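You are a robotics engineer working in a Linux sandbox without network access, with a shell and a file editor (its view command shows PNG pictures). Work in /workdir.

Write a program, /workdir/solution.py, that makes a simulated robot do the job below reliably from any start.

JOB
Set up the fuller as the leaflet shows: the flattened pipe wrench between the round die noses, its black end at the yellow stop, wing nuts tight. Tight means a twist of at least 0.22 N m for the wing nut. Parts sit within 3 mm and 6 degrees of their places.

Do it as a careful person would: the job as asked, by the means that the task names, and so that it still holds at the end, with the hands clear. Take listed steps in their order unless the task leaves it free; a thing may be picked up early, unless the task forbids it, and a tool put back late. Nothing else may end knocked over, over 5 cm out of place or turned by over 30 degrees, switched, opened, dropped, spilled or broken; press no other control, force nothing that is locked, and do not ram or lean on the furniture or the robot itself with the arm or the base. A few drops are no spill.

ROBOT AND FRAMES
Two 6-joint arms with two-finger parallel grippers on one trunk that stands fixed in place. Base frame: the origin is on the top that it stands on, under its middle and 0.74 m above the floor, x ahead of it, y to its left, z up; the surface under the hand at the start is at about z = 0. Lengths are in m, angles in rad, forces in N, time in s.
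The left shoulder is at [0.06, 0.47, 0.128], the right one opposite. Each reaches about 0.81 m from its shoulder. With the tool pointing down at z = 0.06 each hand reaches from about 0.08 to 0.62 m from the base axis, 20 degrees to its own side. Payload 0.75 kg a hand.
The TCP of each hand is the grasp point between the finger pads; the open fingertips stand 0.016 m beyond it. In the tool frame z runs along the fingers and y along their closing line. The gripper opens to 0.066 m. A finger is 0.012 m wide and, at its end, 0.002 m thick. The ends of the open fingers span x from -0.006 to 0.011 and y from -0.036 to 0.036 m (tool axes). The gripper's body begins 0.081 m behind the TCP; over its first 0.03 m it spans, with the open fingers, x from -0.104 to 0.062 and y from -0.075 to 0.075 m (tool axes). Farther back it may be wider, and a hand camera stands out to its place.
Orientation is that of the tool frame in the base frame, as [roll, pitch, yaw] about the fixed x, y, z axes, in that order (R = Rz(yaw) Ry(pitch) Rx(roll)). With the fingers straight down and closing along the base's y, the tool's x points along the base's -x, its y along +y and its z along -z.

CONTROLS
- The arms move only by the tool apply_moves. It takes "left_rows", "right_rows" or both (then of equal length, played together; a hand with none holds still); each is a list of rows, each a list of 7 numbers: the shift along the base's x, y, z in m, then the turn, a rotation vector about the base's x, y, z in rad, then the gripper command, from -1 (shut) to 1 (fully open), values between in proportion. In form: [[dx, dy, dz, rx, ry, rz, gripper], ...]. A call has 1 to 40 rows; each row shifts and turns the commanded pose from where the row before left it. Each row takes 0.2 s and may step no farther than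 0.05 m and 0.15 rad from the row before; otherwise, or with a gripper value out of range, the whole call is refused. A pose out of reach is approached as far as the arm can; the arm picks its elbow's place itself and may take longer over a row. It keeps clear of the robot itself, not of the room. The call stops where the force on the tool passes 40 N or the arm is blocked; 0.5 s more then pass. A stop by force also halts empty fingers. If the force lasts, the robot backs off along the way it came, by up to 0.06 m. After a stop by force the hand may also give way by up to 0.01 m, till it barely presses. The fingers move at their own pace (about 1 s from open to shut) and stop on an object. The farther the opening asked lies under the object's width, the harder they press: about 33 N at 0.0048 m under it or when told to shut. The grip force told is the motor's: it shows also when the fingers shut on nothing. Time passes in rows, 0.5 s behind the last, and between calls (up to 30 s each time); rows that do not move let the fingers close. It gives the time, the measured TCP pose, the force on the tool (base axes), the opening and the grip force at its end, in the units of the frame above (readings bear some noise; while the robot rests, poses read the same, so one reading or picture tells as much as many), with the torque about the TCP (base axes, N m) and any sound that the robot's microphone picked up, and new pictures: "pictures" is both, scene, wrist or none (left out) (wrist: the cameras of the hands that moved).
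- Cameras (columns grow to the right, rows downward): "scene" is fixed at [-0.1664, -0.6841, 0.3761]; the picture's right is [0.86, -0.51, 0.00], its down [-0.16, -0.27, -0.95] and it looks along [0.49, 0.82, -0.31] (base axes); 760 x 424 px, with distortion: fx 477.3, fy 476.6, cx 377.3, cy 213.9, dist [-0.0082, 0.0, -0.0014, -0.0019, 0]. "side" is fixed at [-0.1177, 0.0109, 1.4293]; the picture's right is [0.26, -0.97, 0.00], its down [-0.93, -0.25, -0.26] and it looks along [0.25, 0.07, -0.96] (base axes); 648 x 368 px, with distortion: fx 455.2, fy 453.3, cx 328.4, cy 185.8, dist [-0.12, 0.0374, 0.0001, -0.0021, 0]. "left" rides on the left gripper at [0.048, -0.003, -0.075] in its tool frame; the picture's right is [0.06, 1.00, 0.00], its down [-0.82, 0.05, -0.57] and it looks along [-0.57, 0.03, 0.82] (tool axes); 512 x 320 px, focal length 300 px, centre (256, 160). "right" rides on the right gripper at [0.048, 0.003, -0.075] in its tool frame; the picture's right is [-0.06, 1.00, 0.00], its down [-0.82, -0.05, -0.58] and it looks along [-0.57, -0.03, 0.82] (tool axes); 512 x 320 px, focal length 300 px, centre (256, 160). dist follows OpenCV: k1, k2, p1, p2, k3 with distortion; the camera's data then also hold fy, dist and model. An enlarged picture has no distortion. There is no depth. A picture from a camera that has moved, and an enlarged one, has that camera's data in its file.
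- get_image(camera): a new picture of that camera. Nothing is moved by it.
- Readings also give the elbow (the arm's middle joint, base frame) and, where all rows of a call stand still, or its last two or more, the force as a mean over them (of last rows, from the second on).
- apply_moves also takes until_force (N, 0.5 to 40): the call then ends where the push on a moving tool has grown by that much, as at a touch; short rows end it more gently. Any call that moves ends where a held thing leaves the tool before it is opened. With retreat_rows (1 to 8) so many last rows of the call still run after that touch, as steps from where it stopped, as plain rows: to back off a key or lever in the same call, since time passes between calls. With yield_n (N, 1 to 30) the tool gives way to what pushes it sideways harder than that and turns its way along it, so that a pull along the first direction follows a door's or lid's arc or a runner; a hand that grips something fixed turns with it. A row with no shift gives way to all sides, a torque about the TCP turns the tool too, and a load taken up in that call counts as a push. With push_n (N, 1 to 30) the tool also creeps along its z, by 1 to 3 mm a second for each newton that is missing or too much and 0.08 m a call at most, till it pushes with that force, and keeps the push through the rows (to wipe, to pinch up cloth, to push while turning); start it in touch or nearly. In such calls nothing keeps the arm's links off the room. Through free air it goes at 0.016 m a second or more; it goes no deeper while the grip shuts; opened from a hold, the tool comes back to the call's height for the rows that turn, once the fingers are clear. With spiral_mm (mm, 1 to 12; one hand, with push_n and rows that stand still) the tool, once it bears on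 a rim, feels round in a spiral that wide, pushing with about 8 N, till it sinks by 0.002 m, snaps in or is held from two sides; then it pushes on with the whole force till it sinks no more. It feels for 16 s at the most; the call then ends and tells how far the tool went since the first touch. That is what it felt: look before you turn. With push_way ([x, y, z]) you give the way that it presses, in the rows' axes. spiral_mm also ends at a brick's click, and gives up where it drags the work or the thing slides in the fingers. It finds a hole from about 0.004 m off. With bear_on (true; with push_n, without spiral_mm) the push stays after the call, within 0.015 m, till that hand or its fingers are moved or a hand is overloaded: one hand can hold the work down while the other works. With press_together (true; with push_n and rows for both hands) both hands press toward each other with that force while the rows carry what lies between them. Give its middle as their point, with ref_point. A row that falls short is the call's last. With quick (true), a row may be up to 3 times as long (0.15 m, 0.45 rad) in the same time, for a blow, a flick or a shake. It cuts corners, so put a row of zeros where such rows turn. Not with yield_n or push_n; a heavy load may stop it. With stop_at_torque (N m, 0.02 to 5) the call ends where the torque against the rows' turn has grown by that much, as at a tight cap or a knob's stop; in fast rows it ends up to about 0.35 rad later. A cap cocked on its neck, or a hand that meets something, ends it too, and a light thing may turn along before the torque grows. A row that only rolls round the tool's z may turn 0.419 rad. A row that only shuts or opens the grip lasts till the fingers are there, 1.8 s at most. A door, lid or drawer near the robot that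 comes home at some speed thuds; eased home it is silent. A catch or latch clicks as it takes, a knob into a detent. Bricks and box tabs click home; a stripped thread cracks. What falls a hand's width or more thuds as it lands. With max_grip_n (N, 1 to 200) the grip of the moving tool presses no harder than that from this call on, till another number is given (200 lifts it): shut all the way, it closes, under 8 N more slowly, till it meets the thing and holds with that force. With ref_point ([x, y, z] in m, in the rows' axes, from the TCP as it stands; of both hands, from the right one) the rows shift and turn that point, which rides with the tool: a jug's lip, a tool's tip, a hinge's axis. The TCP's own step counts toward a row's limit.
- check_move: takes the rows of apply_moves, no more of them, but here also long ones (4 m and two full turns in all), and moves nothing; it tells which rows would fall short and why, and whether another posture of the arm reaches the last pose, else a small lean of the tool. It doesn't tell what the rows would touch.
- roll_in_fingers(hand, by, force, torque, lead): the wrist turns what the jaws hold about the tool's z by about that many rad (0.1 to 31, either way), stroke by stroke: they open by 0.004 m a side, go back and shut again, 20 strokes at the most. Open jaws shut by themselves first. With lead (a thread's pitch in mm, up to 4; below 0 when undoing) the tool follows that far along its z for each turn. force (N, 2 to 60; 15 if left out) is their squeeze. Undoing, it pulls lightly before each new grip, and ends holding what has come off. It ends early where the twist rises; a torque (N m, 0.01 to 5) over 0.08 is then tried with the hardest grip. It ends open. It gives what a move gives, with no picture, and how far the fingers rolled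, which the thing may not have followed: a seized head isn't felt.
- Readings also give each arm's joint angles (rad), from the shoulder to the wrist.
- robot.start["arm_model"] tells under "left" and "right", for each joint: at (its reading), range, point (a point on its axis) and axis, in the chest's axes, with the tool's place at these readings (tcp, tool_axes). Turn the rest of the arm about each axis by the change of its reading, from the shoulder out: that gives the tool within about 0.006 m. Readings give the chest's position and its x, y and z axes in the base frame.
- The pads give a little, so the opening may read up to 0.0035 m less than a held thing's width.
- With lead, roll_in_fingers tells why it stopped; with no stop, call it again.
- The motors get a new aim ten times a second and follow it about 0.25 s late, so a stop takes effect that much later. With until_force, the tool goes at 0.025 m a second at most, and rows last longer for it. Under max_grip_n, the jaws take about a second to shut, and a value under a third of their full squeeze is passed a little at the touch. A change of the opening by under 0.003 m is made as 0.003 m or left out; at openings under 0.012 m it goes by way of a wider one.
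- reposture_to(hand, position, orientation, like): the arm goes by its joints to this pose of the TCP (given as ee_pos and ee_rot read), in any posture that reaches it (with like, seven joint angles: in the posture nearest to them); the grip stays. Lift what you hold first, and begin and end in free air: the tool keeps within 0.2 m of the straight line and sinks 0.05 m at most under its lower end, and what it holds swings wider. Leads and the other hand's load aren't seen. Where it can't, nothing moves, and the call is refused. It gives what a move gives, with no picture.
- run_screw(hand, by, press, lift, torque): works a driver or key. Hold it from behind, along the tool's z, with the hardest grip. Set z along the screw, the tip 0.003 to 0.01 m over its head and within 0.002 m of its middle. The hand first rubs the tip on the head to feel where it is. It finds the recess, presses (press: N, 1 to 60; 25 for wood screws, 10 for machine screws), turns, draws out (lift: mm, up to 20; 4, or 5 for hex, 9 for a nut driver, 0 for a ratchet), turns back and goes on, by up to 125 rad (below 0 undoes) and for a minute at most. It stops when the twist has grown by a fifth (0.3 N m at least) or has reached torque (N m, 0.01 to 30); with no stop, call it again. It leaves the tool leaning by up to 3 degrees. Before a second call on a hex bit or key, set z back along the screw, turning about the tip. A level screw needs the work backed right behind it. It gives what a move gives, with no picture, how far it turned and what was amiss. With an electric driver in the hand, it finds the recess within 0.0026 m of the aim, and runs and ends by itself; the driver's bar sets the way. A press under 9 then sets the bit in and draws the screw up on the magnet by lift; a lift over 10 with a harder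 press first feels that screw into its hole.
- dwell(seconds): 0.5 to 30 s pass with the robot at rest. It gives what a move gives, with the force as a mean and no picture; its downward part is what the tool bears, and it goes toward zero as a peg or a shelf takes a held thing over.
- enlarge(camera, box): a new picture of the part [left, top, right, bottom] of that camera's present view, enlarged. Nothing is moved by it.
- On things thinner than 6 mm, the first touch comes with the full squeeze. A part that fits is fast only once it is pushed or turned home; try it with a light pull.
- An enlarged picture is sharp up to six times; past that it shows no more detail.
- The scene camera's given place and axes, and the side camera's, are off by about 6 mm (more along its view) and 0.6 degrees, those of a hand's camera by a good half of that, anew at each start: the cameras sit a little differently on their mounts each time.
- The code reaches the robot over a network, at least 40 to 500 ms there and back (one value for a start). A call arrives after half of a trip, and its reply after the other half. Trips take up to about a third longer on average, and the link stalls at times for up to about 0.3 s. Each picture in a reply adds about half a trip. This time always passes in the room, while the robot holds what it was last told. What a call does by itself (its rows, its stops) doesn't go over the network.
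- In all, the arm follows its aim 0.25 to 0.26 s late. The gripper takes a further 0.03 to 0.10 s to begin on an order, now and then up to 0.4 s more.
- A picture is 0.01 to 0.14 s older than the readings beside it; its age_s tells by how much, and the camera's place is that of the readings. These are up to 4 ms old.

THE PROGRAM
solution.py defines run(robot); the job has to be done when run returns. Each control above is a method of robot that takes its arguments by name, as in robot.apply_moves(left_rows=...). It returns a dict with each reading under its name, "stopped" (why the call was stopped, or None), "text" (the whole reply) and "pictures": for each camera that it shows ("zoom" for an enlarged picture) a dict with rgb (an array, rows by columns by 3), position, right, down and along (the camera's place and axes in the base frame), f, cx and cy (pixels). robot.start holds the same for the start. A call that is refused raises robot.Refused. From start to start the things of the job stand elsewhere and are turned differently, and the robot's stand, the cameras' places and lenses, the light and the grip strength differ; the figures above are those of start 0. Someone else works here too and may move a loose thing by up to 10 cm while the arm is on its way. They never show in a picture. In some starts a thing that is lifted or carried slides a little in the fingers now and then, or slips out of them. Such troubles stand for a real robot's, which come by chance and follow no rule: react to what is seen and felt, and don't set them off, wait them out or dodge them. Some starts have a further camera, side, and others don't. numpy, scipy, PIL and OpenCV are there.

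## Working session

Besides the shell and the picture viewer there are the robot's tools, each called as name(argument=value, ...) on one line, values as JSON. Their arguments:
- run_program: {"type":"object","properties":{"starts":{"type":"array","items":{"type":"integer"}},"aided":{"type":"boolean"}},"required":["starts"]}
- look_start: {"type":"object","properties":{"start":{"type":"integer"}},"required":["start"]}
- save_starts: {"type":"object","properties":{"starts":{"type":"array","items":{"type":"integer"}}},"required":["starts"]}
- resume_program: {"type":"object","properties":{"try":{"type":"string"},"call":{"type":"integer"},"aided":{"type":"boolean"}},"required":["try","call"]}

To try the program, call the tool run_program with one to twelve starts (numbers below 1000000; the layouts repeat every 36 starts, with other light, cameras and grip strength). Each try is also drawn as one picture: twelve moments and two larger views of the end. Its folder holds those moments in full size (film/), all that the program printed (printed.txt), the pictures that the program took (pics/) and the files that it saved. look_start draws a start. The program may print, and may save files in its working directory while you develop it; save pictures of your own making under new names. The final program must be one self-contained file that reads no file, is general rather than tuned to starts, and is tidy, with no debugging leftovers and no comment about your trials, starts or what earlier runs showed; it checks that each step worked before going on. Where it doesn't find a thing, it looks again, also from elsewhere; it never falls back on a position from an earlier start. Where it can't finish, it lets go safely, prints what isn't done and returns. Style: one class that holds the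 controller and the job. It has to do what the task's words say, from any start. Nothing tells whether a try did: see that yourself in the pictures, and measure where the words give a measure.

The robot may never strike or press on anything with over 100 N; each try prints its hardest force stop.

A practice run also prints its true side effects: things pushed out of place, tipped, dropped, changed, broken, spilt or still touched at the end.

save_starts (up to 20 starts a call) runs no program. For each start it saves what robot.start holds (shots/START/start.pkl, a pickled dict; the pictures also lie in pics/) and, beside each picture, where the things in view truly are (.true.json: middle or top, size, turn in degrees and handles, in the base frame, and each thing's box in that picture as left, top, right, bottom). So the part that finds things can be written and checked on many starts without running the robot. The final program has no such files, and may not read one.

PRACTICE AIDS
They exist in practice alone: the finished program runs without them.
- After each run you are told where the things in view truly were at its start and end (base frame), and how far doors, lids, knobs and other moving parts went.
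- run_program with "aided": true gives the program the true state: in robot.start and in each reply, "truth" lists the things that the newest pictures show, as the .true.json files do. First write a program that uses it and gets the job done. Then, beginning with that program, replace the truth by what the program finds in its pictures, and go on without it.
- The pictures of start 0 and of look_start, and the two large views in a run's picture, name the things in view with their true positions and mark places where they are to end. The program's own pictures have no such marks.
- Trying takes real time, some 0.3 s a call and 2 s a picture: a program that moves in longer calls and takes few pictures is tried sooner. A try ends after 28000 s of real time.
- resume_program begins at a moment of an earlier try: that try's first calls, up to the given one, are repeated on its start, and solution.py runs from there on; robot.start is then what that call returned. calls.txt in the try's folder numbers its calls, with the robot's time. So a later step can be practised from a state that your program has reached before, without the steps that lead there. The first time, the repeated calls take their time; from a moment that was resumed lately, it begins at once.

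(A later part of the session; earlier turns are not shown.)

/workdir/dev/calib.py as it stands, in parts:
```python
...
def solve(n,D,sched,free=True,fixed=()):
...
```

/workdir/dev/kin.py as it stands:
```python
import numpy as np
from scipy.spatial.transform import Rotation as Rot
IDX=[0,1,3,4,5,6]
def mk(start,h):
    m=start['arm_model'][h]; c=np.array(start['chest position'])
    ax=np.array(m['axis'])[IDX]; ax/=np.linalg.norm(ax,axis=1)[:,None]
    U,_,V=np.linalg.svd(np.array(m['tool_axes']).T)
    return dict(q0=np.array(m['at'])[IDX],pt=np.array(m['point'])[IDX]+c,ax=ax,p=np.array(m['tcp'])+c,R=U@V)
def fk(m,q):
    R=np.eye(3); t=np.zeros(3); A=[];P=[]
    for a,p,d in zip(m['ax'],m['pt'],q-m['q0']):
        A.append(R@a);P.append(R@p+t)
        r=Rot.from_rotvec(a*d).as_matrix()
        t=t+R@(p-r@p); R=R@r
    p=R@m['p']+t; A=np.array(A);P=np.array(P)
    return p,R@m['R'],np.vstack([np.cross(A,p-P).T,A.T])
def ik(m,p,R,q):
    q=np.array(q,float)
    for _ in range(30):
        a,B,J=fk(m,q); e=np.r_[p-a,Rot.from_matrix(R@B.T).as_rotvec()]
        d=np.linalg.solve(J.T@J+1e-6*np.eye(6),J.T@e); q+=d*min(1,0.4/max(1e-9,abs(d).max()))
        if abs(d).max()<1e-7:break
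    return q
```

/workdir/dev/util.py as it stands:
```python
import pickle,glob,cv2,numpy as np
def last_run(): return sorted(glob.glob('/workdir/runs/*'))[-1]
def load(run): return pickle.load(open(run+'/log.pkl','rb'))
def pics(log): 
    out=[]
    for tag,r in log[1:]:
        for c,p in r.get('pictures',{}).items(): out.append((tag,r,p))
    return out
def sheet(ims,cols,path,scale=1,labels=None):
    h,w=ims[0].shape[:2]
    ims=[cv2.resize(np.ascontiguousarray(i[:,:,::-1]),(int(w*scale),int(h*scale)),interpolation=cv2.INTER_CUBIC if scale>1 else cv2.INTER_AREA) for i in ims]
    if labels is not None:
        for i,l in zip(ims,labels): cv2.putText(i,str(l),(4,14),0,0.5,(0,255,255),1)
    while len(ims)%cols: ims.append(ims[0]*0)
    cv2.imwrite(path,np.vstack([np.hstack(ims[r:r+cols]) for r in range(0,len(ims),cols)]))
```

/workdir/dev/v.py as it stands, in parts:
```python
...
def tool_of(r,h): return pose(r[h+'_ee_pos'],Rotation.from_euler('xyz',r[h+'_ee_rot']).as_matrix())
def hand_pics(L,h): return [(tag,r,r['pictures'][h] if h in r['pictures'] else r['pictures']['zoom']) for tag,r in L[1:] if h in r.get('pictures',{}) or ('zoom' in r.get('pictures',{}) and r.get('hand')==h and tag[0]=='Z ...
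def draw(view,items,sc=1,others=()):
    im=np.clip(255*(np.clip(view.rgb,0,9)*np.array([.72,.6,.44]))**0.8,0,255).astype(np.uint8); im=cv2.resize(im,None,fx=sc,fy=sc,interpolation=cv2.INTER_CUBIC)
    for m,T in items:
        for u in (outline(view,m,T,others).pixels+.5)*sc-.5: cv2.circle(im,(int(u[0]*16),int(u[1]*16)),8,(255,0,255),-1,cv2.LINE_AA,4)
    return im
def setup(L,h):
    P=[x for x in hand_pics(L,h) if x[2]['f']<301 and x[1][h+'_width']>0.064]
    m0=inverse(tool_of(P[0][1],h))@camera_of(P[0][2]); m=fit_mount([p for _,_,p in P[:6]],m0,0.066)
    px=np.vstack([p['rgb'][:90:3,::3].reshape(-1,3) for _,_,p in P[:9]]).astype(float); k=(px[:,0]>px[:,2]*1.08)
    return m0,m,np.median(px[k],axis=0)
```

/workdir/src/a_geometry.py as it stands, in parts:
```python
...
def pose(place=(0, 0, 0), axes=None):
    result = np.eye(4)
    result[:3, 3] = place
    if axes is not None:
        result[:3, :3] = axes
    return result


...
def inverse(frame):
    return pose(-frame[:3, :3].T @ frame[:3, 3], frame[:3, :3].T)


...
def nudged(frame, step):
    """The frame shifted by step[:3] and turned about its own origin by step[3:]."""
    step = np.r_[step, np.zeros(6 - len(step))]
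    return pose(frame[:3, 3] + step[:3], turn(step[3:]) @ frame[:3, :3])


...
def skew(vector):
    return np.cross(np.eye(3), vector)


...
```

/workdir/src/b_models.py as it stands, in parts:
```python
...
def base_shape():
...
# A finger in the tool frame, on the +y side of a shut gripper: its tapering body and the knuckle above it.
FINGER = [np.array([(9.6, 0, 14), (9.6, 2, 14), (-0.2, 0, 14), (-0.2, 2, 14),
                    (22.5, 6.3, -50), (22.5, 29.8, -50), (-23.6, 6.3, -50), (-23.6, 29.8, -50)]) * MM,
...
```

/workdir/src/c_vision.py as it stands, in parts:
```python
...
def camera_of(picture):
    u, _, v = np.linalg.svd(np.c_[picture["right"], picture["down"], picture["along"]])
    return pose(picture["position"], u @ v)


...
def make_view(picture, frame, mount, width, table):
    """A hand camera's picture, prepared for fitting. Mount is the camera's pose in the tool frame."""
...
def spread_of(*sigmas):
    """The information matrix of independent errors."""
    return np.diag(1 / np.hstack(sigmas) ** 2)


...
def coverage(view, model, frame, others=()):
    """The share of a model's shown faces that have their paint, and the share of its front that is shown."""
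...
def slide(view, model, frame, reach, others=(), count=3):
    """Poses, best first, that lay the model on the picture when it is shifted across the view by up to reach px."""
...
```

View /tmp/a.png

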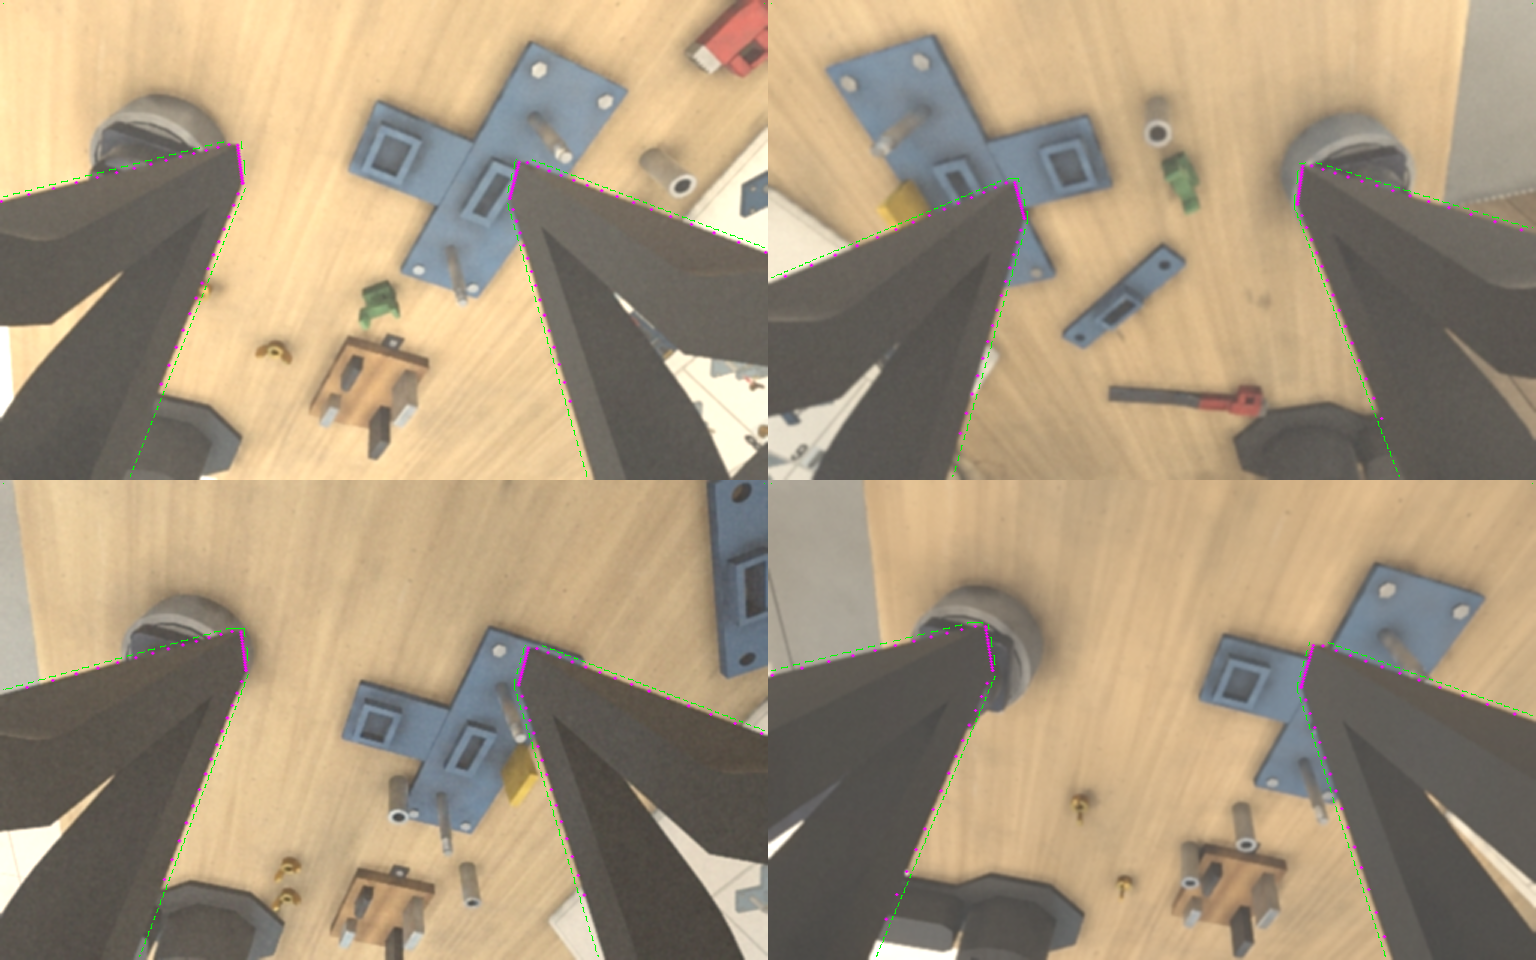

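```bash
cd /workdir; python3 - <<'E'
s=open('src/b_models.py').read()
old=s[s.index('FINGER = ['):]
new='''FINGER = [np.array([(8.6, 0, 16), (8.6, 2, 16), (-1.2, 0, 16), (-1.2, 2, 16),
                    (21.5, 6.3, -48), (21.5, 29.8, -48), (-24.6, 6.3, -48), (-24.6, 29.8, -48)]) * MM,
          np.array(list(itertools.product((4, 27.3), (5.5, 36), (-47, -56)))) * MM]
# The three straight edges that make its outline in the hand camera's picture.
FINGER_LINES = np.array([[(8.64, 1.9, 16), (17.9, 21.9, -30)], [(-1.19, -0.09, 16), (8.64, -0.09, 16)],
                         [(-17.97, 4.6, -30), (-1.19, -0.09, 16)]]) * MM
'''
open('src/b_models.py','w').write(s.replace(old,new))
E
cat > dev/basefit.py <<'E'
exec(open('/workdir/dev/v.py').read())
B=base_shape(); print(len(B.edges),len(B.faces))
out=[]
for d in sorted(glob.glob('/workdir/runs/007*'))+sorted(glob.glob('/workdir/runs/008*')):
    L=load(d); st=L[0][1]; t=[t for t in st['truth'] if t['name'].startswith('short round')][0]['centre']; W=pose([t[0]+.03,t[1]+.28,0])
    for h in('left','right'):
        m0,m,tab=setup(L,h); ms=[]; ims=[]; t0=time.time()
        for tag,r,p in hand_pics(L,h):
            if tag in('finger',) or p['f']>301: continue
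            T=tool_of(r,h); ms.append((inverse(T)@camera_of(p))[:3,3])
            v=make_view(p,T@m,m,r[h+'_width'],tab); cov,share=coverage(v,B,W)
            if share<0.25: continue
            prior=spread_of([.03]*3,[3*DEG]*3)
            res=[fit(v,B,F,W,prior,(14,10,7,5,3,2,2)) for F in slide(v,B,W,45)]
            b=max(res,key=lambda a:a.support); cov,share=coverage(v,B,b.frame)
            ims.append((draw(v,[(B,b.frame)]),f'{b.support:.2f} {cov:.2f} {share:.2f}'))
            out.append(dict(run=d,h=h,tag=tag,T=T,m=m,q=np.array(r[h+'_joint angles']),F=b.frame,seen=b.seen,support=b.support,cov=cov,share=share,W=W,p=p,tab=tab,M=r[h+'_moment'],f=r[h+'_ft_force']))
        print(d[-11:],h,len(ims),'mount std',(np.std(ms,0)*1e3).round(2),' '.join(l[:4] for _,l in ims),round(time.time()-t0,1))
        if d.endswith('008_start7') and h=='right': sheet([i for i,_ in ims],3,'/tmp/a.png',1,[l for _,l in ims])
pickle.dump(out,open('/tmp/basefit.pkl','wb'))
E
python3 dev/basefit.py
```

```text
1778 2526
007_start25 left 15 mount std [0.6  0.38 0.2 ] 0.58 0.54 0.59 0.60 0.59 0.57 0.51 0.54 0.54 0.59 0.57 0.58 0.55 0.59 0.56 3.2
007_start25 right 15 mount std [0.27 0.45 0.26] 0.54 0.55 0.57 0.57 0.54 0.55 0.56 0.52 0.51 0.57 0.57 0.56 0.57 0.54 0.62 3.3
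007_start26 left 15 mount std [0.45 0.59 0.23] 0.53 0.49 0.58 0.55 0.55 0.55 0.46 0.50 0.51 0.53 0.55 0.54 0.50 0.58 0.55 3.5
007_start26 right 15 mount std [0.34 0.46 0.36] 0.53 0.55 0.55 0.54 0.49 0.52 0.51 0.49 0.50 0.55 0.50 0.53 0.51 0.53 0.54 3.3
007_start31 left 15 mount std [0.61 0.38 0.18] 0.59 0.51 0.51 0.48 0.52 0.52 0.52 0.49 0.46 0.49 0.48 0.53 0.53 0.54 0.51 3.0
007_start31 right 14 mount std [0.22 0.48 0.23] 0.55 0.56 0.57 0.57 0.52 0.55 0.51 0.55 0.53 0.52 0.57 0.55 0.54 0.57 3.3
/008_start0 left 8 mount std [0.55 0.44 0.21] 0.54 0.54 0.54 0.54 0.55 0.56 0.52 0.52 2.3
/008_start0 right 11 mount std [0.35 0.16 0.2 ] 0.58 0.57 0.57 0.57 0.57 0.63 0.55 0.54 0.56 0.57 0.26 2.8
008_start11 left 8 mount std [0.35 0.3  0.17] 0.62 0.63 0.63 0.62 0.61 0.62 0.55 0.53 2.1
008_start11 right 17 mount std [0.24 0.26 0.17] 0.61 0.60 0.59 0.60 0.62 0.57 0.56 0.53 0.28 0.27 0.59 0.57 0.29 0.26 0.59 0.57 0.29 3.9
/008_start2 left 8 mount std [0.52 0.43 0.18] 0.59 0.57 0.57 0.56 0.58 0.55 0.54 0.33 2.0
/008_start2 right 11 mount std [0.43 0.33 0.2 ] 0.55 0.54 0.54 0.53 0.55 0.57 0.56 0.56 0.54 0.54 0.62 3.3
008_start20 left 10 mount std [0.33 0.34 0.16] 0.58 0.59 0.60 0.60 0.58 0.59 0.53 0.52 0.50 0.49 2.5
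008_start20 right 16 mount std [0.31 0.26 0.15] 0.61 0.63 0.61 0.62 0.62 0.59 0.57 0.56 0.55 0.60 0.59 0.59 0.57 0.53 0.60 0.60 3.6
008_start22 left 10 mount std [0.47 0.22 0.16] 0.58 0.61 0.60 0.61 0.58 0.56 0.59 0.58 0.55 0.55 2.5
008_start22 right 10 mount std [0.42 0.28 0.2 ] 0.60 0.58 0.59 0.57 0.61 0.57 0.55 0.57 0.56 0.52 2.6
008_start27 left 8 mount std [0.19 0.47 0.17] 0.59 0.60 0.59 0.59 0.60 0.63 0.52 0.50 2.3
008_start27 right 15 mount std [0.33 0.37 0.14] 0.60 0.59 0.59 0.59 0.56 0.62 0.55 0.51 0.56 0.53 0.58 0.55 0.54 0.55 0.52 3.7
008_start30 left 6 mount std [0.55 0.4  0.16] 0.56 0.57 0.57 0.58 0.57 0.36 1.7
008_start30 right 14 mount std [0.38 0.27 0.21] 0.51 0.58 0.57 0.57 0.58 0.57 0.53 0.50 0.51 0.55 0.54 0.55 0.52 0.53 3.4
008_start32 left 6 mount std [0.51 0.18 0.18] 0.56 0.56 0.57 0.57 0.59 0.56 1.8
008_start32 right 14 mount std [0.3  0.26 0.17] 0.61 0.55 0.55 0.56 0.58 0.57 0.53 0.28 0.53 0.56 0.54 0.39 0.57 0.31 3.3
008_start34 left 11 mount std [0.36 0.37 0.1 ] 0.56 0.56 0.56 0.55 0.55 0.55 0.53 0.55 0.52 0.53 0.52 2.6
008_start34 right 15 mount std [0.3  0.28 0.18] 0.56 0.55 0.55 0.55 0.56 0.57 0.52 0.51 0.53 0.53 0.55 0.55 0.54 0.51 0.50 3.6
/008_start5 left 10 mount std [0.3  0.37 0.21] 0.61 0.60 0.59 0.60 0.60 0.59 0.60 0.57 0.55 0.55 2.6
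/008_start5 right 13 mount std [0.43 0.34 0.24] 0.57 0.55 0.56 0.56 0.55 0.59 0.52 0.51 0.52 0.32 0.26 0.56 0.30 3.1
/008_start7 left 10 mount std [0.23 0.32 0.17] 0.61 0.59 0.59 0.59 0.59 0.52 0.57 0.56 0.59 0.47 2.3
/008_start7 right 13 mount std [0.27 0.46 0.18] 0.53 0.55 0.56 0.54 0.55 0.52 0.54 0.53 0.50 0.54 0.52 0.54 0.54 3.6
/008_start8 left 8 mount std [0.49 0.26 0.21] 0.56 0.57 0.57 0.57 0.57 0.55 0.55 0.40 2.3
/008_start8 right 14 mount std [0.27 0.29 0.18] 0.54 0.52 0.51 0.52 0.54 0.55 0.31 0.27 0.20 0.25 0.24 0.52 0.26 0.23 3.5
```

View /tmp/a.png

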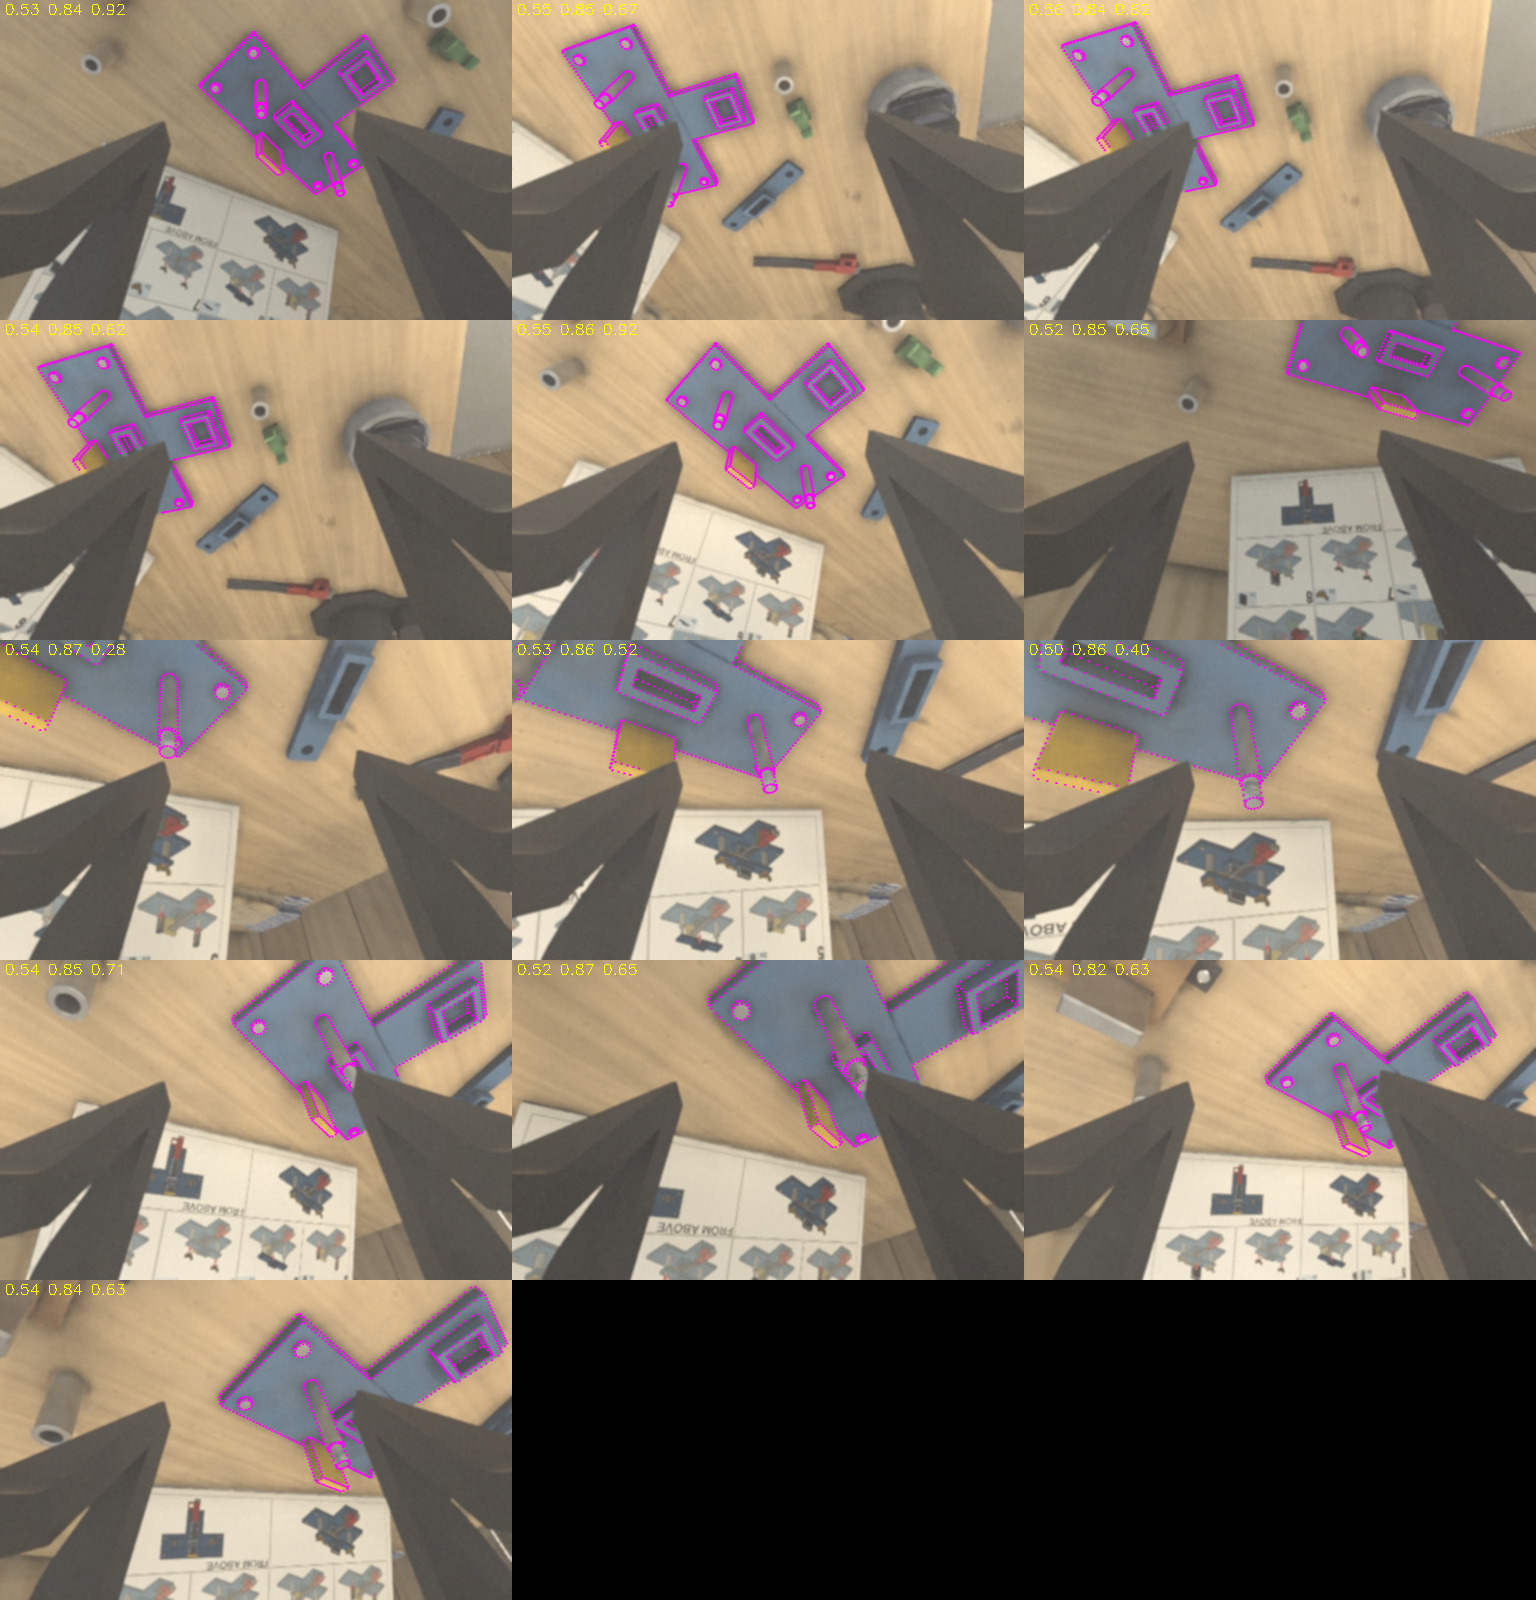

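```bash
cd /workdir; cat > /tmp/v2.py <<'E'
exec(open('/workdir/dev/v.py').read())
import kin
np.set_printoptions(linewidth=200,suppress=True,precision=1)
O=[o for o in pickle.load(open('/tmp/basefit.pkl','rb')) if o['support']>0.46]
starts={d:load(d)[0][1] for d in {o['run'] for o in O}}
for d in sorted(starts)[:3]:
  for h in('left','right'):
    m=kin.mk(starts[d],h); print(d,h)
    for o in O:
        if o['run']==d and o['h']==h:
            Tt=o['W']@inverse(o['F'])@o['T']; e=gap(o['T'],Tt); q=o['q'][kin.IDX]; p,R,J=kin.fk(m,q)
            sd=np.sqrt(np.diag(np.linalg.inv(o['seen'])))
            if d.endswith('25'): print((q*57.3).round(),'e',e*[1e3,1e3,1e3,57.3,57.3,57.3],'dq',np.linalg.solve(J,e)*57.3,'fk',gap(pose(p,R),o['T'])[:3]*1e3,'sd',sd*[1e3,1e3,1e3,57.3,57.3,57.3])
E
python3 /tmp/v2.py
```

```text
/workdir/runs/007_start25 left
[ 45.  16.  79.  10.  80. -93.] e [-0.4 -0.2 -1.3 -0.4 -0.4 -0.6] dq [ 0.  -0.3  0.7  0.  -0.8 -0.7] fk [ 0.3 -0.6  0.4] sd [0.2 0.3 0.4 0.2 0.2 0.1]
[ 63.  42.  41.  -2. 109.  87.] e [-0.5 -1.8  0.5 -0.3 -0.4 -0.5] dq [ 0.3 -0.1 -0.  -0.3 -0.4 -0.3] fk [-0.1  0.1  0.2] sd [0.2 0.1 0.4 0.2 0.2 0.1]
[ 64.  30.  66. -12.  80. -66.] e [-0.6 -1.9  0.6 -0.5 -0.4 -0.8] dq [ 0.2 -0.3  0.4 -0.1 -0.8 -0.4] fk [0.2 0.6 0.5] sd [0.1 0.2 0.5 0.3 0.2 0.1]
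[ 54.  10.  82.  -2.  72. -99.] e [-0.5 -0.3  0.6 -0.4 -0.5 -0.7] dq [ 0.1 -0.4  0.6 -0.1 -0.8 -0.6] fk [-0.1  0.4 -0.4] sd [0.2 0.2 0.5 0.2 0.2 0.1]
[ 63.  20.  79. -11.  71. -73.] e [-0.8 -1.5  0.7 -0.4 -0.5 -0.8] dq [ 0.2 -0.3  0.4 -0.2 -0.8 -0.4] fk [-0.2  0.2 -0.3] sd [0.1 0.2 0.5 0.3 0.2 0.1]
[ 70.  38.  53. -15.  92.  -2.] e [-1.  -1.4 -0.3 -0.8 -0.6 -0.8] dq [ 0.3 -0.8  1.6 -0.3 -1.8 -0. ] fk [-0.6 -0.   0.3] sd [0.3 0.2 0.5 0.2 0.3 0.1]
[ 64.   5. 103. -10.  51.  87.] e [-1.2 -1.5  2.1 -0.3 -0.7 -0.7] dq [ 0.4 -0.3  0.2 -0.6 -0.5 -0. ] fk [ 0.3  0.2 -0.4] sd [0.2 0.1 0.3 0.2 0.2 0.1]
[ 56.  27.  69.  -2.  78. -80.] e [-1.  -1.4  0.9 -0.3 -0.7 -0.5] dq [ 0.3 -0.4  0.5 -0.4 -0.8 -0.1] fk [ 0.2  0.5 -0.2] sd [0.2 0.2 0.4 0.2 0.2 0.1]
[ 75.  15.  80. -19.  86.  49.] e [-0.4 -2.7  1.7 -0.3 -0.3 -0.7] dq [ 0.2  0.1 -0.4 -0.2 -0.2 -0.4] fk [-0.4  0.2 -0. ] sd [0.4 0.2 0.5 0.2 0.3 0.2]
[ 55.  33.  50.   1. 101. -49.] e [-0.9 -1.4  0.6 -0.3 -0.6 -0.6] dq [ 0.3 -0.4  0.5 -0.3 -0.7 -0.3] fk [-0.3 -0.   0.5] sd [0.2 0.3 0.5 0.3 0.2 0.1]
[56. 11. 87.  2. 72. 27.] e [-1.4 -1.6  0.4 -0.4 -0.9 -0.6] dq [ 0.5 -0.4  0.6 -0.5 -1.  -0.1] fk [0.2 0.  0.1] sd [0.2 0.2 0.5 0.2 0.3 0.1]
[50. 28. 59. 18. 90. 48.] e [ 0.4 -1.5  0.4 -0.5 -0.5 -0.5] dq [ 0.1 -0.1  0.1 -0.  -0.5 -0.6] fk [0.2 0.1 0.1] sd [0.1 0.1 0.3 0.2 0.2 0.1]
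[ 50.  19.  76.   7.  78. -73.] e [ 0.1 -0.8 -1.  -0.6 -0.3 -0.7] dq [-0.  -0.2  0.6  0.2 -0.9 -0.9] fk [-0.4  0.2  0.2] sd [0.2 0.4 0.5 0.2 0.2 0.1]
[ 62.  42.  40. -12. 105. -61.] e [-1.1 -0.5 -0.6 -0.8 -0.5 -0.5] dq [ 0.2 -1.5  2.7  0.1 -2.2  0.1] fk [-0.5 -0.   0.4] sd [0.2 0.2 0.6 0.3 0.2 0.1]
[ 13.  -7. 114.   1.  73. -68.] e [ 0.4 -0.7  0.1  0.3 -0.4 -0.8] dq [ 0.4 -0.1  0.1 -0.4 -0.3 -0.3] fk [-0.   0.2  0.2] sd [0.7 2.4 1.2 0.6 0.5 0.4]
/workdir/runs/007_start25 right
[61.  9. 98. -6. 51. 10.] e [-2.1  3.8  1.1  0.2 -1.8  2.9] dq [ 0.7 -0.3  0.5 -0.9 -1.4 -1.9] fk [-0.4  0.2 -0. ] sd [0.1 0.3 0.3 0.1 0.2 0.1]
[65. 14. 87. -3. 67. 49.] e [-0.8  3.6  0.3  0.6 -1.2  3. ] dq [ 0.4 -0.2  0.4 -0.3 -1.3 -2.5] fk [ 0.2 -0.2  0.1] sd [0.2 0.2 0.4 0.2 0.3 0.1]
[55. 29. 53. 12. 93. 77.] e [-1.1  3.7 -0.4  1.1 -1.7  2.4] dq [ 0.6 -0.6  1.1 -0.6 -1.9 -2.3] fk [-0.8  0.6 -0.3] sd [0.2 0.2 0.5 0.2 0.3 0.1]
[ 53.  49.  24.  13. 111.  65.] e [-0.1  3.8 -0.7  1.4 -1.   2.3] dq [ 0.3 -1.   1.9 -0.3 -2.2 -2.6] fk [-0.1  0.1  0.1] sd [0.2 0.1 0.3 0.2 0.2 0.1]
[ 54.  36.  57.  15.  80. -75.] e [-0.1  3.3  0.1  0.9 -1.7  2.6] dq [ 0.4 -0.2  0.3 -0.6 -1.2 -2.5] fk [-0.6  0.3  0.6] sd [0.2 0.3 0.4 0.3 0.2 0.1]
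[67. 47. 28. -3. 99. 98.] e [-0.6  4.5  0.4  0.6 -0.9  2.8] dq [ 0.4  0.1 -0.3 -0.4 -0.9 -2.5] fk [-0.2  0.4  0. ] sd [0.2 0.1 0.4 0.2 0.2 0.1]
[ 52.  28.  68.  16.  81. -25.] e [-0.3  2.5 -1.3  1.3 -1.6  2.3] dq [ 0.3 -0.6  1.3 -0.2 -2.1 -2.6] fk [0.4 0.1 0.1] sd [0.1 0.3 0.3 0.2 0.1 0.1]
[ 68.  27.  73. -15.  76. -26.] e [-1.8  4.2 -0.1  0.2 -0.7  3.2] dq [ 0.5 -0.2  0.5 -0.5 -1.4 -2.3] fk [ 0.  -0.   0.2] sd [0.2 0.3 0.4 0.2 0.2 0.1]
[62. 25. 76. -2. 66.  6.] e [-1.1  3.5  0.7  0.6 -1.3  2.8] dq [ 0.4 -0.3  0.5 -0.4 -1.4 -2.3] fk [-0.6  0.4  0.3] sd [0.2 0.3 0.4 0.2 0.2 0.1]
[ 56.  22.  66.   6.  88. -26.] e [-1.2  3.1 -1.1  1.1 -1.5  2.7] dq [ 0.5 -0.7  1.3 -0.5 -2.1 -2.4] fk [-0.2 -0.1 -0.2] sd [0.1 0.3 0.5 0.2 0.2 0.1]
[55. 29. 63. 19. 79. 62.] e [-0.4  3.  -1.2  1.  -1.8  2.1] dq [ 0.4 -0.3  0.8 -0.5 -1.7 -2.4] fk [-0.5  0.3  0.4] sd [0.1 0.1 0.4 0.2 0.3 0.1]
[ 76.  43.  43. -19.  90.  47.] e [-2.2  4.5 -0.3  0.  -0.8  3.1] dq [ 0.5 -0.2  0.5 -0.5 -1.4 -2.3] fk [ 0.1  0.3 -0.3] sd [0.3 0.1 0.3 0.2 0.2 0.2]
[ 62.  30.  63. -11.  85. -48.] e [-1.1  3.6 -0.8  0.5 -0.7  3.1] dq [ 0.4 -0.5  1.  -0.3 -1.8 -2.4] fk [-0.1  0.6 -0.1] sd [0.1 0.3 0.4 0.2 0.2 0.1]
[ 74.  16.  87. -18.  64.  57.] e [-2.6  4.1  0.6 -0.  -1.   3.2] dq [ 0.6 -0.1  0.2 -0.6 -1.1 -2.3] fk [-0.   0.4 -0.1] sd [0.3 0.1 0.3 0.2 0.2 0.2]
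[ 13.  -6. 114.   1.  73. -67.] e [-4.6  3.7  4.4 -1.1 -1.5  2.2] dq [ 1.8 -1.7  0.9 -1.5 -0.4  0. ] fk [-0.2 -0.2 -0. ] sd [2.  3.6 2.1 0.8 0.9 1.1]
/workdir/runs/007_start26 left
/workdir/runs/007_start26 right
/workdir/runs/007_start31 left
/workdir/runs/007_start31 right
```

```bash
cd /workdir; cat > /tmp/v2.py <<'E'
exec(open('/workdir/dev/v.py').read())
import kin
np.set_printoptions(linewidth=200,suppress=True,precision=2)
O=[o for o in pickle.load(open('/tmp/basefit.pkl','rb')) if o['support']>0.48 and o['share']>0.4]
starts={d:load(d)[0][1] for d in {o['run'] for o in O}}
U=np.array([1e3,1e3,1e3,57.3,57.3,57.3])
def shift(v): S=np.eye(6); S[:3,3:]=-skew(v); return S
def basis(o,mode):
    m=kin.mk(starts[o['run']],o['h']); q=o['q'][kin.IDX]; p,R,J=kin.fk(m,q); R=o['T'][:3,:3]
    cols=[J,np.vstack([R,np.zeros((3,3))]),shift(-R@o['m'][:3,3])@np.vstack([np.zeros((3,3)),R])]; sig=[np.array([.6,.6,.8,1,2,3])*DEG,[2*MM]*3,[.15*DEG]*3]
    com=shift(R@[0,0,-0.11])@J; tau=-com[2]*10
    if mode>=1: cols.append(J[:,1:]*tau[1:]); sig.append(np.array([.1,.2,1,1,1])*DEG)
    return np.hstack(cols),np.hstack(sig),J,tau
for mode in(0,1):
  RR=[];TH=[];WW=[];DQ=[]
  for d in sorted(starts):
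    Os=[o for o in O if o['run']==d]; n=len(basis(Os[0],mode)[1]); N=2*n+3; A=np.zeros((N,N)); b=np.zeros(N); rows=[]
    A+=spread_of(basis(Os[0],mode)[1],basis(Os[0],mode)[1],[.01,.01,.02])
    for o in Os:
        Bm,_,J,tau=basis(o,mode); Tt=o['W']@inverse(o['F'])@o['T']; e=gap(o['T'],Tt); S=shift(o['T'][:3,3]-o['W'][:3,3])
        H=np.zeros((6,N)); k=n*(o['h']=='right'); H[:,k:k+n]=Bm; H[:,2*n:]=-S[:,[0,1,5]]
        Cv=S@np.linalg.inv(o['seen'])@S.T+J@np.diag((np.array([.05,.05,.05,.1,.15,.15])*DEG)**2)@J.T; Wt=np.linalg.inv(Cv)
        A+=H.T@Wt@H; b+=H.T@Wt@e; rows.append((H,e,J,tau))
    x=np.linalg.solve(A,b); r=np.array([(e-H@x)*U for H,e,_,_ in rows]); RR.append(r); TH+= [x[:n],x[n:2*n]]; WW.append(x[2*n:]*[1e3,1e3,57.3])
    DQ+=[np.r_[np.linalg.solve(J,e-H@x)*57.3,tau] for H,e,J,tau in rows]
    if mode==1: print(d[-11:],len(Os),r.std(0),x[:6]*57.3,x[n:n+6]*57.3,WW[-1])
  print(mode,'res',np.vstack(RR).std(0)); TH=np.array(TH); u=np.r_[[57.3]*6,[1e3]*3,[57.3]*(n-9)]; print(' mean',TH.mean(0)*u,'\n std',TH.std(0)*u, '\n W',np.mean(WW,0),np.std(WW,0),'\n dq',np.array(DQ).std(0))
E
python3 /tmp/v2.py
```

```text
0 res [0.78 0.72 1.04 0.18 0.18 0.09]
 mean [-0.08 -0.07 -0.06  0.16 -0.57  0.21  0.33  0.29  0.07  0.02 -0.02 -0.  ] 
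 std [0.7  0.22 0.31 1.98 1.32 2.64 0.5  0.74 0.53 0.12 0.09 0.01] 
 W [ 2.   -0.33  0.09] [3.39 2.27 0.34] 
 dq [0.24 0.29 0.52 0.2  0.4  0.27 0.   0.86 0.1  0.13 0.1  0.  ]
007_start25 29 [0.4  0.38 0.62 0.16 0.14 0.08] [-0.01  0.09  0.01 -0.3  -0.63 -0.43] [ 0.13  0.07  0.12 -0.36 -1.43 -2.86] [ 2.71 -0.02  0.17]
007_start26 28 [0.36 0.53 0.67 0.17 0.15 0.1 ] [ 0.16  0.49 -0.36 -1.19 -0.73  2.62] [ 0.22  0.11 -0.26  0.1  -2.72  1.97] [7.2  1.09 0.2 ]
007_start31 28 [0.52 0.48 0.57 0.17 0.18 0.12] [-1.48 -0.34  0.15  2.6   2.4  -1.59] [ 0.38 -0.14  0.28 -0.06  0.51 -0.54] [-4.63  1.03  0.39]
/008_start0 13 [0.98 0.33 0.7  0.1  0.19 0.1 ] [ 0.36  0.37 -0.19 -1.17 -0.09  0.46] [ 0.76  0.44 -0.26 -2.63 -0.17  0.87] [ 1.35  0.05 -0.03]
008_start11 18 [0.85 1.18 1.31 0.26 0.16 0.09] [-0.26 -0.62  0.08 -0.58  1.25  1.35] [-1.54 -0.09 -0.12  4.95  0.31  2.44] [-1.06  3.21  0.04]
/008_start2 15 [0.69 0.44 0.93 0.1  0.14 0.06] [-1.42 -0.08  0.08  2.82  1.17  0.38] [ 0.84 -0.07  0.06 -2.47 -1.95  0.39] [1.74 0.   0.56]
008_start20 20 [0.71 0.89 1.2  0.19 0.15 0.09] [-0.79 -0.48 -0.2   2.23 -1.37 -2.88] [ 0.1  -0.31 -0.13 -0.38 -1.8   1.29] [ 7.36 -0.49 -0.02]
008_start22 17 [0.62 0.73 1.36 0.17 0.16 0.1 ] [ 0.56 -0.33  0.09  1.04 -3.55 -2.3 ] [-0.74 -0.23  0.37 -0.21 -0.45 -2.56] [ 6.59 -4.19 -0.83]
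008_start27 16 [0.44 0.45 0.4  0.1  0.09 0.06] [ 0.22 -0.08  0.2  -0.64 -1.22  0.8 ] [ 0.05 -0.   -0.13  0.04 -0.14  0.07] [ 0.43 -0.4  -0.02]
008_start30 16 [0.74 1.23 1.59 0.33 0.13 0.11] [-0.29 -0.08 -0.18 -1.21  0.07  6.32] [-0.19 -0.35 -0.25  2.26 -1.91  0.9 ] [2.88 3.24 0.38]
008_start32 15 [1.17 0.7  1.07 0.2  0.21 0.08] [-0.22  0.04 -0.06  0.09 -0.49 -0.44] [ 0.97 -0.2  -0.28 -2.21 -2.52  4.93] [ 3.45 -0.57  0.49]
008_start34 20 [0.91 0.86 1.11 0.17 0.18 0.1 ] [-0.93 -0.59  0.17  3.02 -0.19 -2.03] [-0.52 -0.27  0.39  0.96 -0.04  0.81] [-0.69 -2.12 -0.14]
/008_start5 12 [0.63 0.53 0.7  0.14 0.11 0.04] [-0.1  -0.17  0.11  1.16  0.05  0.89] [ 0.2  -0.06  0.04 -1.34  1.29 -4.47] [-2.83 -1.78 -0.1 ]
/008_start7 19 [0.63 0.34 0.74 0.1  0.14 0.07] [-0.07 -0.12  0.05 -0.04 -0.12  4.85] [ 0.45  0.11  0.07 -0.6  -2.03 -1.59] [2.8  0.91 0.35]
/008_start8 13 [0.75 0.61 1.28 0.14 0.16 0.09] [-0.73  0.19 -0.57  3.58  0.17  2.04] [ 1.19 -0.2  -0.22 -4.09 -0.21 -5.82] [ 2.03 -5.18 -0.05]
1 res [0.75 0.7  0.99 0.18 0.17 0.09]
 mean [-0.09 -0.1  -0.03  0.18 -0.55  0.2   0.29  0.31  0.14  0.01 -0.03 -0.    0.01 -0.01  0.03  0.02  0.  ] 
 std [0.68 0.26 0.22 1.96 1.29 2.63 0.5  0.7  0.63 0.11 0.06 0.01 0.04 0.05 0.39 0.25 0.  ] 
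 W [ 1.96 -0.35  0.09] [3.34 2.23 0.33] 
 dq [0.23 0.29 0.51 0.19 0.39 0.26 0.   0.86 0.1  0.13 0.1  0.  ]
```

```bash
cd /workdir; cat > /tmp/v2.py <<'E'
exec(open('/workdir/dev/v.py').read())
import kin
np.set_printoptions(linewidth=200,suppress=True,precision=2)
O=[o for o in pickle.load(open('/tmp/basefit.pkl','rb')) if o['support']>0.48 and o['share']>0.4]
starts={d:load(d)[0][1] for d in {o['run'] for o in O}}
U=np.array([1e3,1e3,1e3,57.3,57.3,57.3])
def shift(v): S=np.eye(6); S[:3,3:]=-skew(v); return S
def basis(o,mode):
    m=kin.mk(starts[o['run']],o['h']); q=o['q'][kin.IDX]; p,R,J=kin.fk(m,q); R=o['T'][:3,:3]
    cols=[J,np.vstack([R,np.zeros((3,3))]),shift(-R@o['m'][:3,3])@np.vstack([np.zeros((3,3)),R])]; sig=[np.array([.7,.4,.4,2,1.5,3])*DEG,[1*MM]*3,[.15*DEG]*3]
    com=shift(R@[0,0,-0.11])@J; tau=-com[2]*10
    if 'g' in mode: cols.append(J[:,1:]*tau[1:]); sig.append(np.array([.1,.2,1,1,1])*DEG)
    if 'r' in mode: cols.append(np.vstack([0*J[3:],J[3:]])); sig.append([1*DEG]*6)
    if 't' in mode: cols.append(np.eye(6)[:,:3]); sig.append([3*MM]*3)
    if 'w' in mode: cols.append(shift(p-m['pt'][0])[:,3:5]); sig.append([.3*DEG]*2)
    if 's' in mode: cols.append(J*(q-[.9,.3,1.2,0,1.4,0])); sig.append([.01]*6)
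    if 'b' in mode: cols.append(J[:,3:5]*np.tanh(tau[3:5]/0.03)); sig.append([.3*DEG]*2)
    return np.hstack(cols),np.hstack(sig),J,tau
for mode in('','g','r','t','w','s','b','gs','tw','grtwsb'):
  RR=[];TH=[];WW=[];DQ=[];chi=0;RR7=[]
  for d in sorted(starts):
    Os=[o for o in O if o['run']==d]; n=len(basis(Os[0],mode)[1]); N=2*n+3; A=np.zeros((N,N)); b=np.zeros(N); rows=[]
    A0=spread_of(basis(Os[0],mode)[1],basis(Os[0],mode)[1],[.0005,.0002,.0002]); A+=A0; c=0
    for o in Os:
        W=nudged(o['W'],[0.001,0,0])
        Bm,_,J,tau=basis(o,mode); Tt=W@inverse(o['F'])@o['T']; e=gap(o['T'],Tt); S=shift(o['T'][:3,3]-o['W'][:3,3])
        H=np.zeros((6,N)); k=n*(o['h']=='right'); H[:,k:k+n]=Bm; H[:,2*n:]=-S[:,[0,1,5]]
        Cv=S@np.linalg.inv(o['seen'])@S.T+J@np.diag((np.array([.05,.05,.05,.1,.15,.15])*DEG)**2)@J.T; Wt=np.linalg.inv(Cv)
        A+=H.T@Wt@H; b+=H.T@Wt@e; c+=e@Wt@e; rows.append((H,e,J,tau))
    x=np.linalg.solve(A,b); r=np.array([(e-H@x)*U for H,e,_,_ in rows]); (RR if '008' in d else RR7).append(r); TH+= [x[:n],x[n:2*n]]; WW.append(x[2*n:]*[1e3,1e3,57.3])
    chi+=c-b@x+np.linalg.slogdet(A)[1]-np.linalg.slogdet(A0)[1]
  print(mode,'nll',round(chi),'res8',np.vstack(RR).std(0),'res7',np.vstack(RR7).std(0),'W',np.mean(WW,0)); TH=np.array(TH)/basis(Os[0],mode)[1]; print('    mean/sig',TH.mean(0),'\n    std/sig',TH.std(0))
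E
python3 /tmp/v2.py
```

```text
 nll 2118 res8 [0.96 1.13 1.3  0.2  0.18 0.1 ] res7 [0.58 0.78 0.67 0.2  0.16 0.11] W [ 0.34 -0.    0.  ]
    mean/sig [-0.08 -0.33  0.13  0.08 -0.41  0.07  0.4   0.19 -0.06  0.06 -0.16 -0.03] 
    std/sig [1.25 0.82 0.72 0.99 0.93 0.89 0.85 0.71 0.37 0.84 0.69 0.09]
g nll 2149 res8 [0.94 1.1  1.23 0.19 0.17 0.1 ] res7 [0.56 0.74 0.66 0.21 0.16 0.11] W [ 0.28 -0.01  0.  ]
    mean/sig [-0.08 -0.37  0.04  0.09 -0.38  0.07  0.3   0.18  0.02  0.03 -0.3  -0.03  0.06  0.03  0.16  0.02  0.  ] 
    std/sig [1.25 0.89 0.35 0.99 0.89 0.89 0.59 0.62 0.39 0.68 0.57 0.09 0.33 0.38 0.73 0.28 0.  ]
r nll 2156 res8 [0.91 1.1  1.26 0.19 0.16 0.1 ] res7 [0.61 0.69 0.61 0.16 0.15 0.1 ] W [ 0.25 -0.01  0.  ]
    mean/sig [-0.05 -0.14 -0.04  0.04 -0.31  0.1   0.25  0.14 -0.2   0.03  0.03 -0.02  0.11 -0.03 -0.03  0.12 -0.13  0.04] 
    std/sig [1.13 0.57 0.47 0.88 0.7  0.75 0.51 0.57 0.52 0.64 0.63 0.07 0.43 0.16 0.16 0.5  0.45 0.25]
t nll 1885 res8 [0.8  0.76 1.21 0.19 0.18 0.09] res7 [0.4  0.49 0.63 0.17 0.15 0.1 ] W [ 0.03 -0.    0.  ]
    mean/sig [-0.04 -0.16 -0.16  0.08 -0.38  0.08  0.11  0.13 -0.06  0.06 -0.11 -0.02 -0.21  0.18 -0.05] 
    std/sig [0.88 0.36 0.46 1.   0.88 0.88 0.2  0.31 0.19 0.77 0.56 0.05 1.23 0.61 0.24]
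w nll 2067 res8 [0.9  1.08 1.17 0.18 0.15 0.1 ] res7 [0.55 0.75 0.61 0.18 0.15 0.1 ] W [ 0.35 -0.    0.  ]
    mean/sig [-0.01 -0.31  0.14  0.04 -0.42  0.08  0.33  0.15 -0.07  0.04 -0.08 -0.03 -0.15  0.45] 
    std/sig [1.24 0.79 0.75 0.99 0.93 0.89 0.75 0.73 0.35 0.52 0.57 0.09 0.57 0.56]
s nll 2253 res8 [0.88 1.08 1.21 0.2  0.17 0.1 ] res7 [0.56 0.73 0.64 0.21 0.16 0.11] W [ 0.2  -0.01  0.  ]
    mean/sig [-0.08 -0.35  0.21  0.09 -0.38  0.07  0.21  0.18  0.16  0.06 -0.2  -0.03  0.11  0.19 -0.07 -0.1  -0.14  0.11] 
    std/sig [1.23 0.9  0.74 0.98 0.87 0.89 0.51 0.61 0.45 0.61 0.5  0.08 0.37 0.44 0.31 0.66 0.28 0.21]
b nll 2163 res8 [0.95 1.11 1.29 0.19 0.17 0.1 ] res7 [0.56 0.73 0.68 0.2  0.16 0.1 ] W [ 0.29 -0.01  0.  ]
    mean/sig [-0.08 -0.35  0.11  0.09 -0.4   0.07  0.37  0.18  0.04  0.07 -0.19 -0.03  0.09  0.02] 
    std/sig [1.26 0.85 0.71 0.99 0.9  0.89 0.72 0.65 0.39 0.71 0.58 0.09 0.56 0.27]
gs nll 2284 res8 [0.87 1.06 1.2  0.19 0.17 0.1 ] res7 [0.55 0.73 0.64 0.21 0.16 0.11] W [ 0.17 -0.01  0.  ]
    mean/sig [-0.08 -0.24  0.09  0.1  -0.38  0.07  0.17  0.19  0.16  0.04 -0.22 -0.03 -0.12  0.11  0.07  0.01  0.    0.11  0.25 -0.08 -0.05 -0.12  0.11] 
    std/sig [1.23 0.58 0.36 0.98 0.88 0.89 0.44 0.57 0.43 0.59 0.47 0.08 0.48 0.44 0.49 0.17 0.   0.37 0.54 0.3  0.31 0.29 0.2 ]
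tw nll 1843 res8 [0.66 0.69 1.07 0.17 0.15 0.08] res7 [0.38 0.45 0.53 0.16 0.14 0.09] W [ 0.05 -0.    0.  ]
    mean/sig [-0.02 -0.18 -0.13  0.05 -0.38  0.08  0.06  0.1  -0.06  0.06 -0.06 -0.02 -0.28  0.17 -0.05 -0.14  0.48] 
    std/sig [0.89 0.39 0.49 1.   0.87 0.88 0.17 0.28 0.17 0.43 0.47 0.05 1.27 0.54 0.22 0.43 0.58]
grtwsb nll 2286 res8 [0.62 0.67 0.99 0.16 0.14 0.07] res7 [0.4  0.45 0.5  0.15 0.14 0.08] W [ 0.02 -0.    0.  ]
    mean/sig [-0.04 -0.09 -0.05  0.07 -0.26  0.08  0.03  0.07 -0.01  0.02 -0.08 -0.02 -0.05 -0.07  0.06  0.02  0.    0.03 -0.06 -0.06 -0.02 -0.07  0.03 -0.15  0.13 -0.07 -0.12  0.43  0.11  0.03 -0.09 -0.04 -0.06
  0.03  0.   -0.  ] 
    std/sig [0.75 0.22 0.19 0.86 0.66 0.74 0.21 0.23 0.17 0.26 0.33 0.04 0.29 0.31 0.29 0.11 0.   0.28 0.14 0.14 0.36 0.23 0.25 1.04 0.49 0.19 0.36 0.51 0.24 0.19 0.19 0.2  0.15 0.13 0.18 0.15]
```

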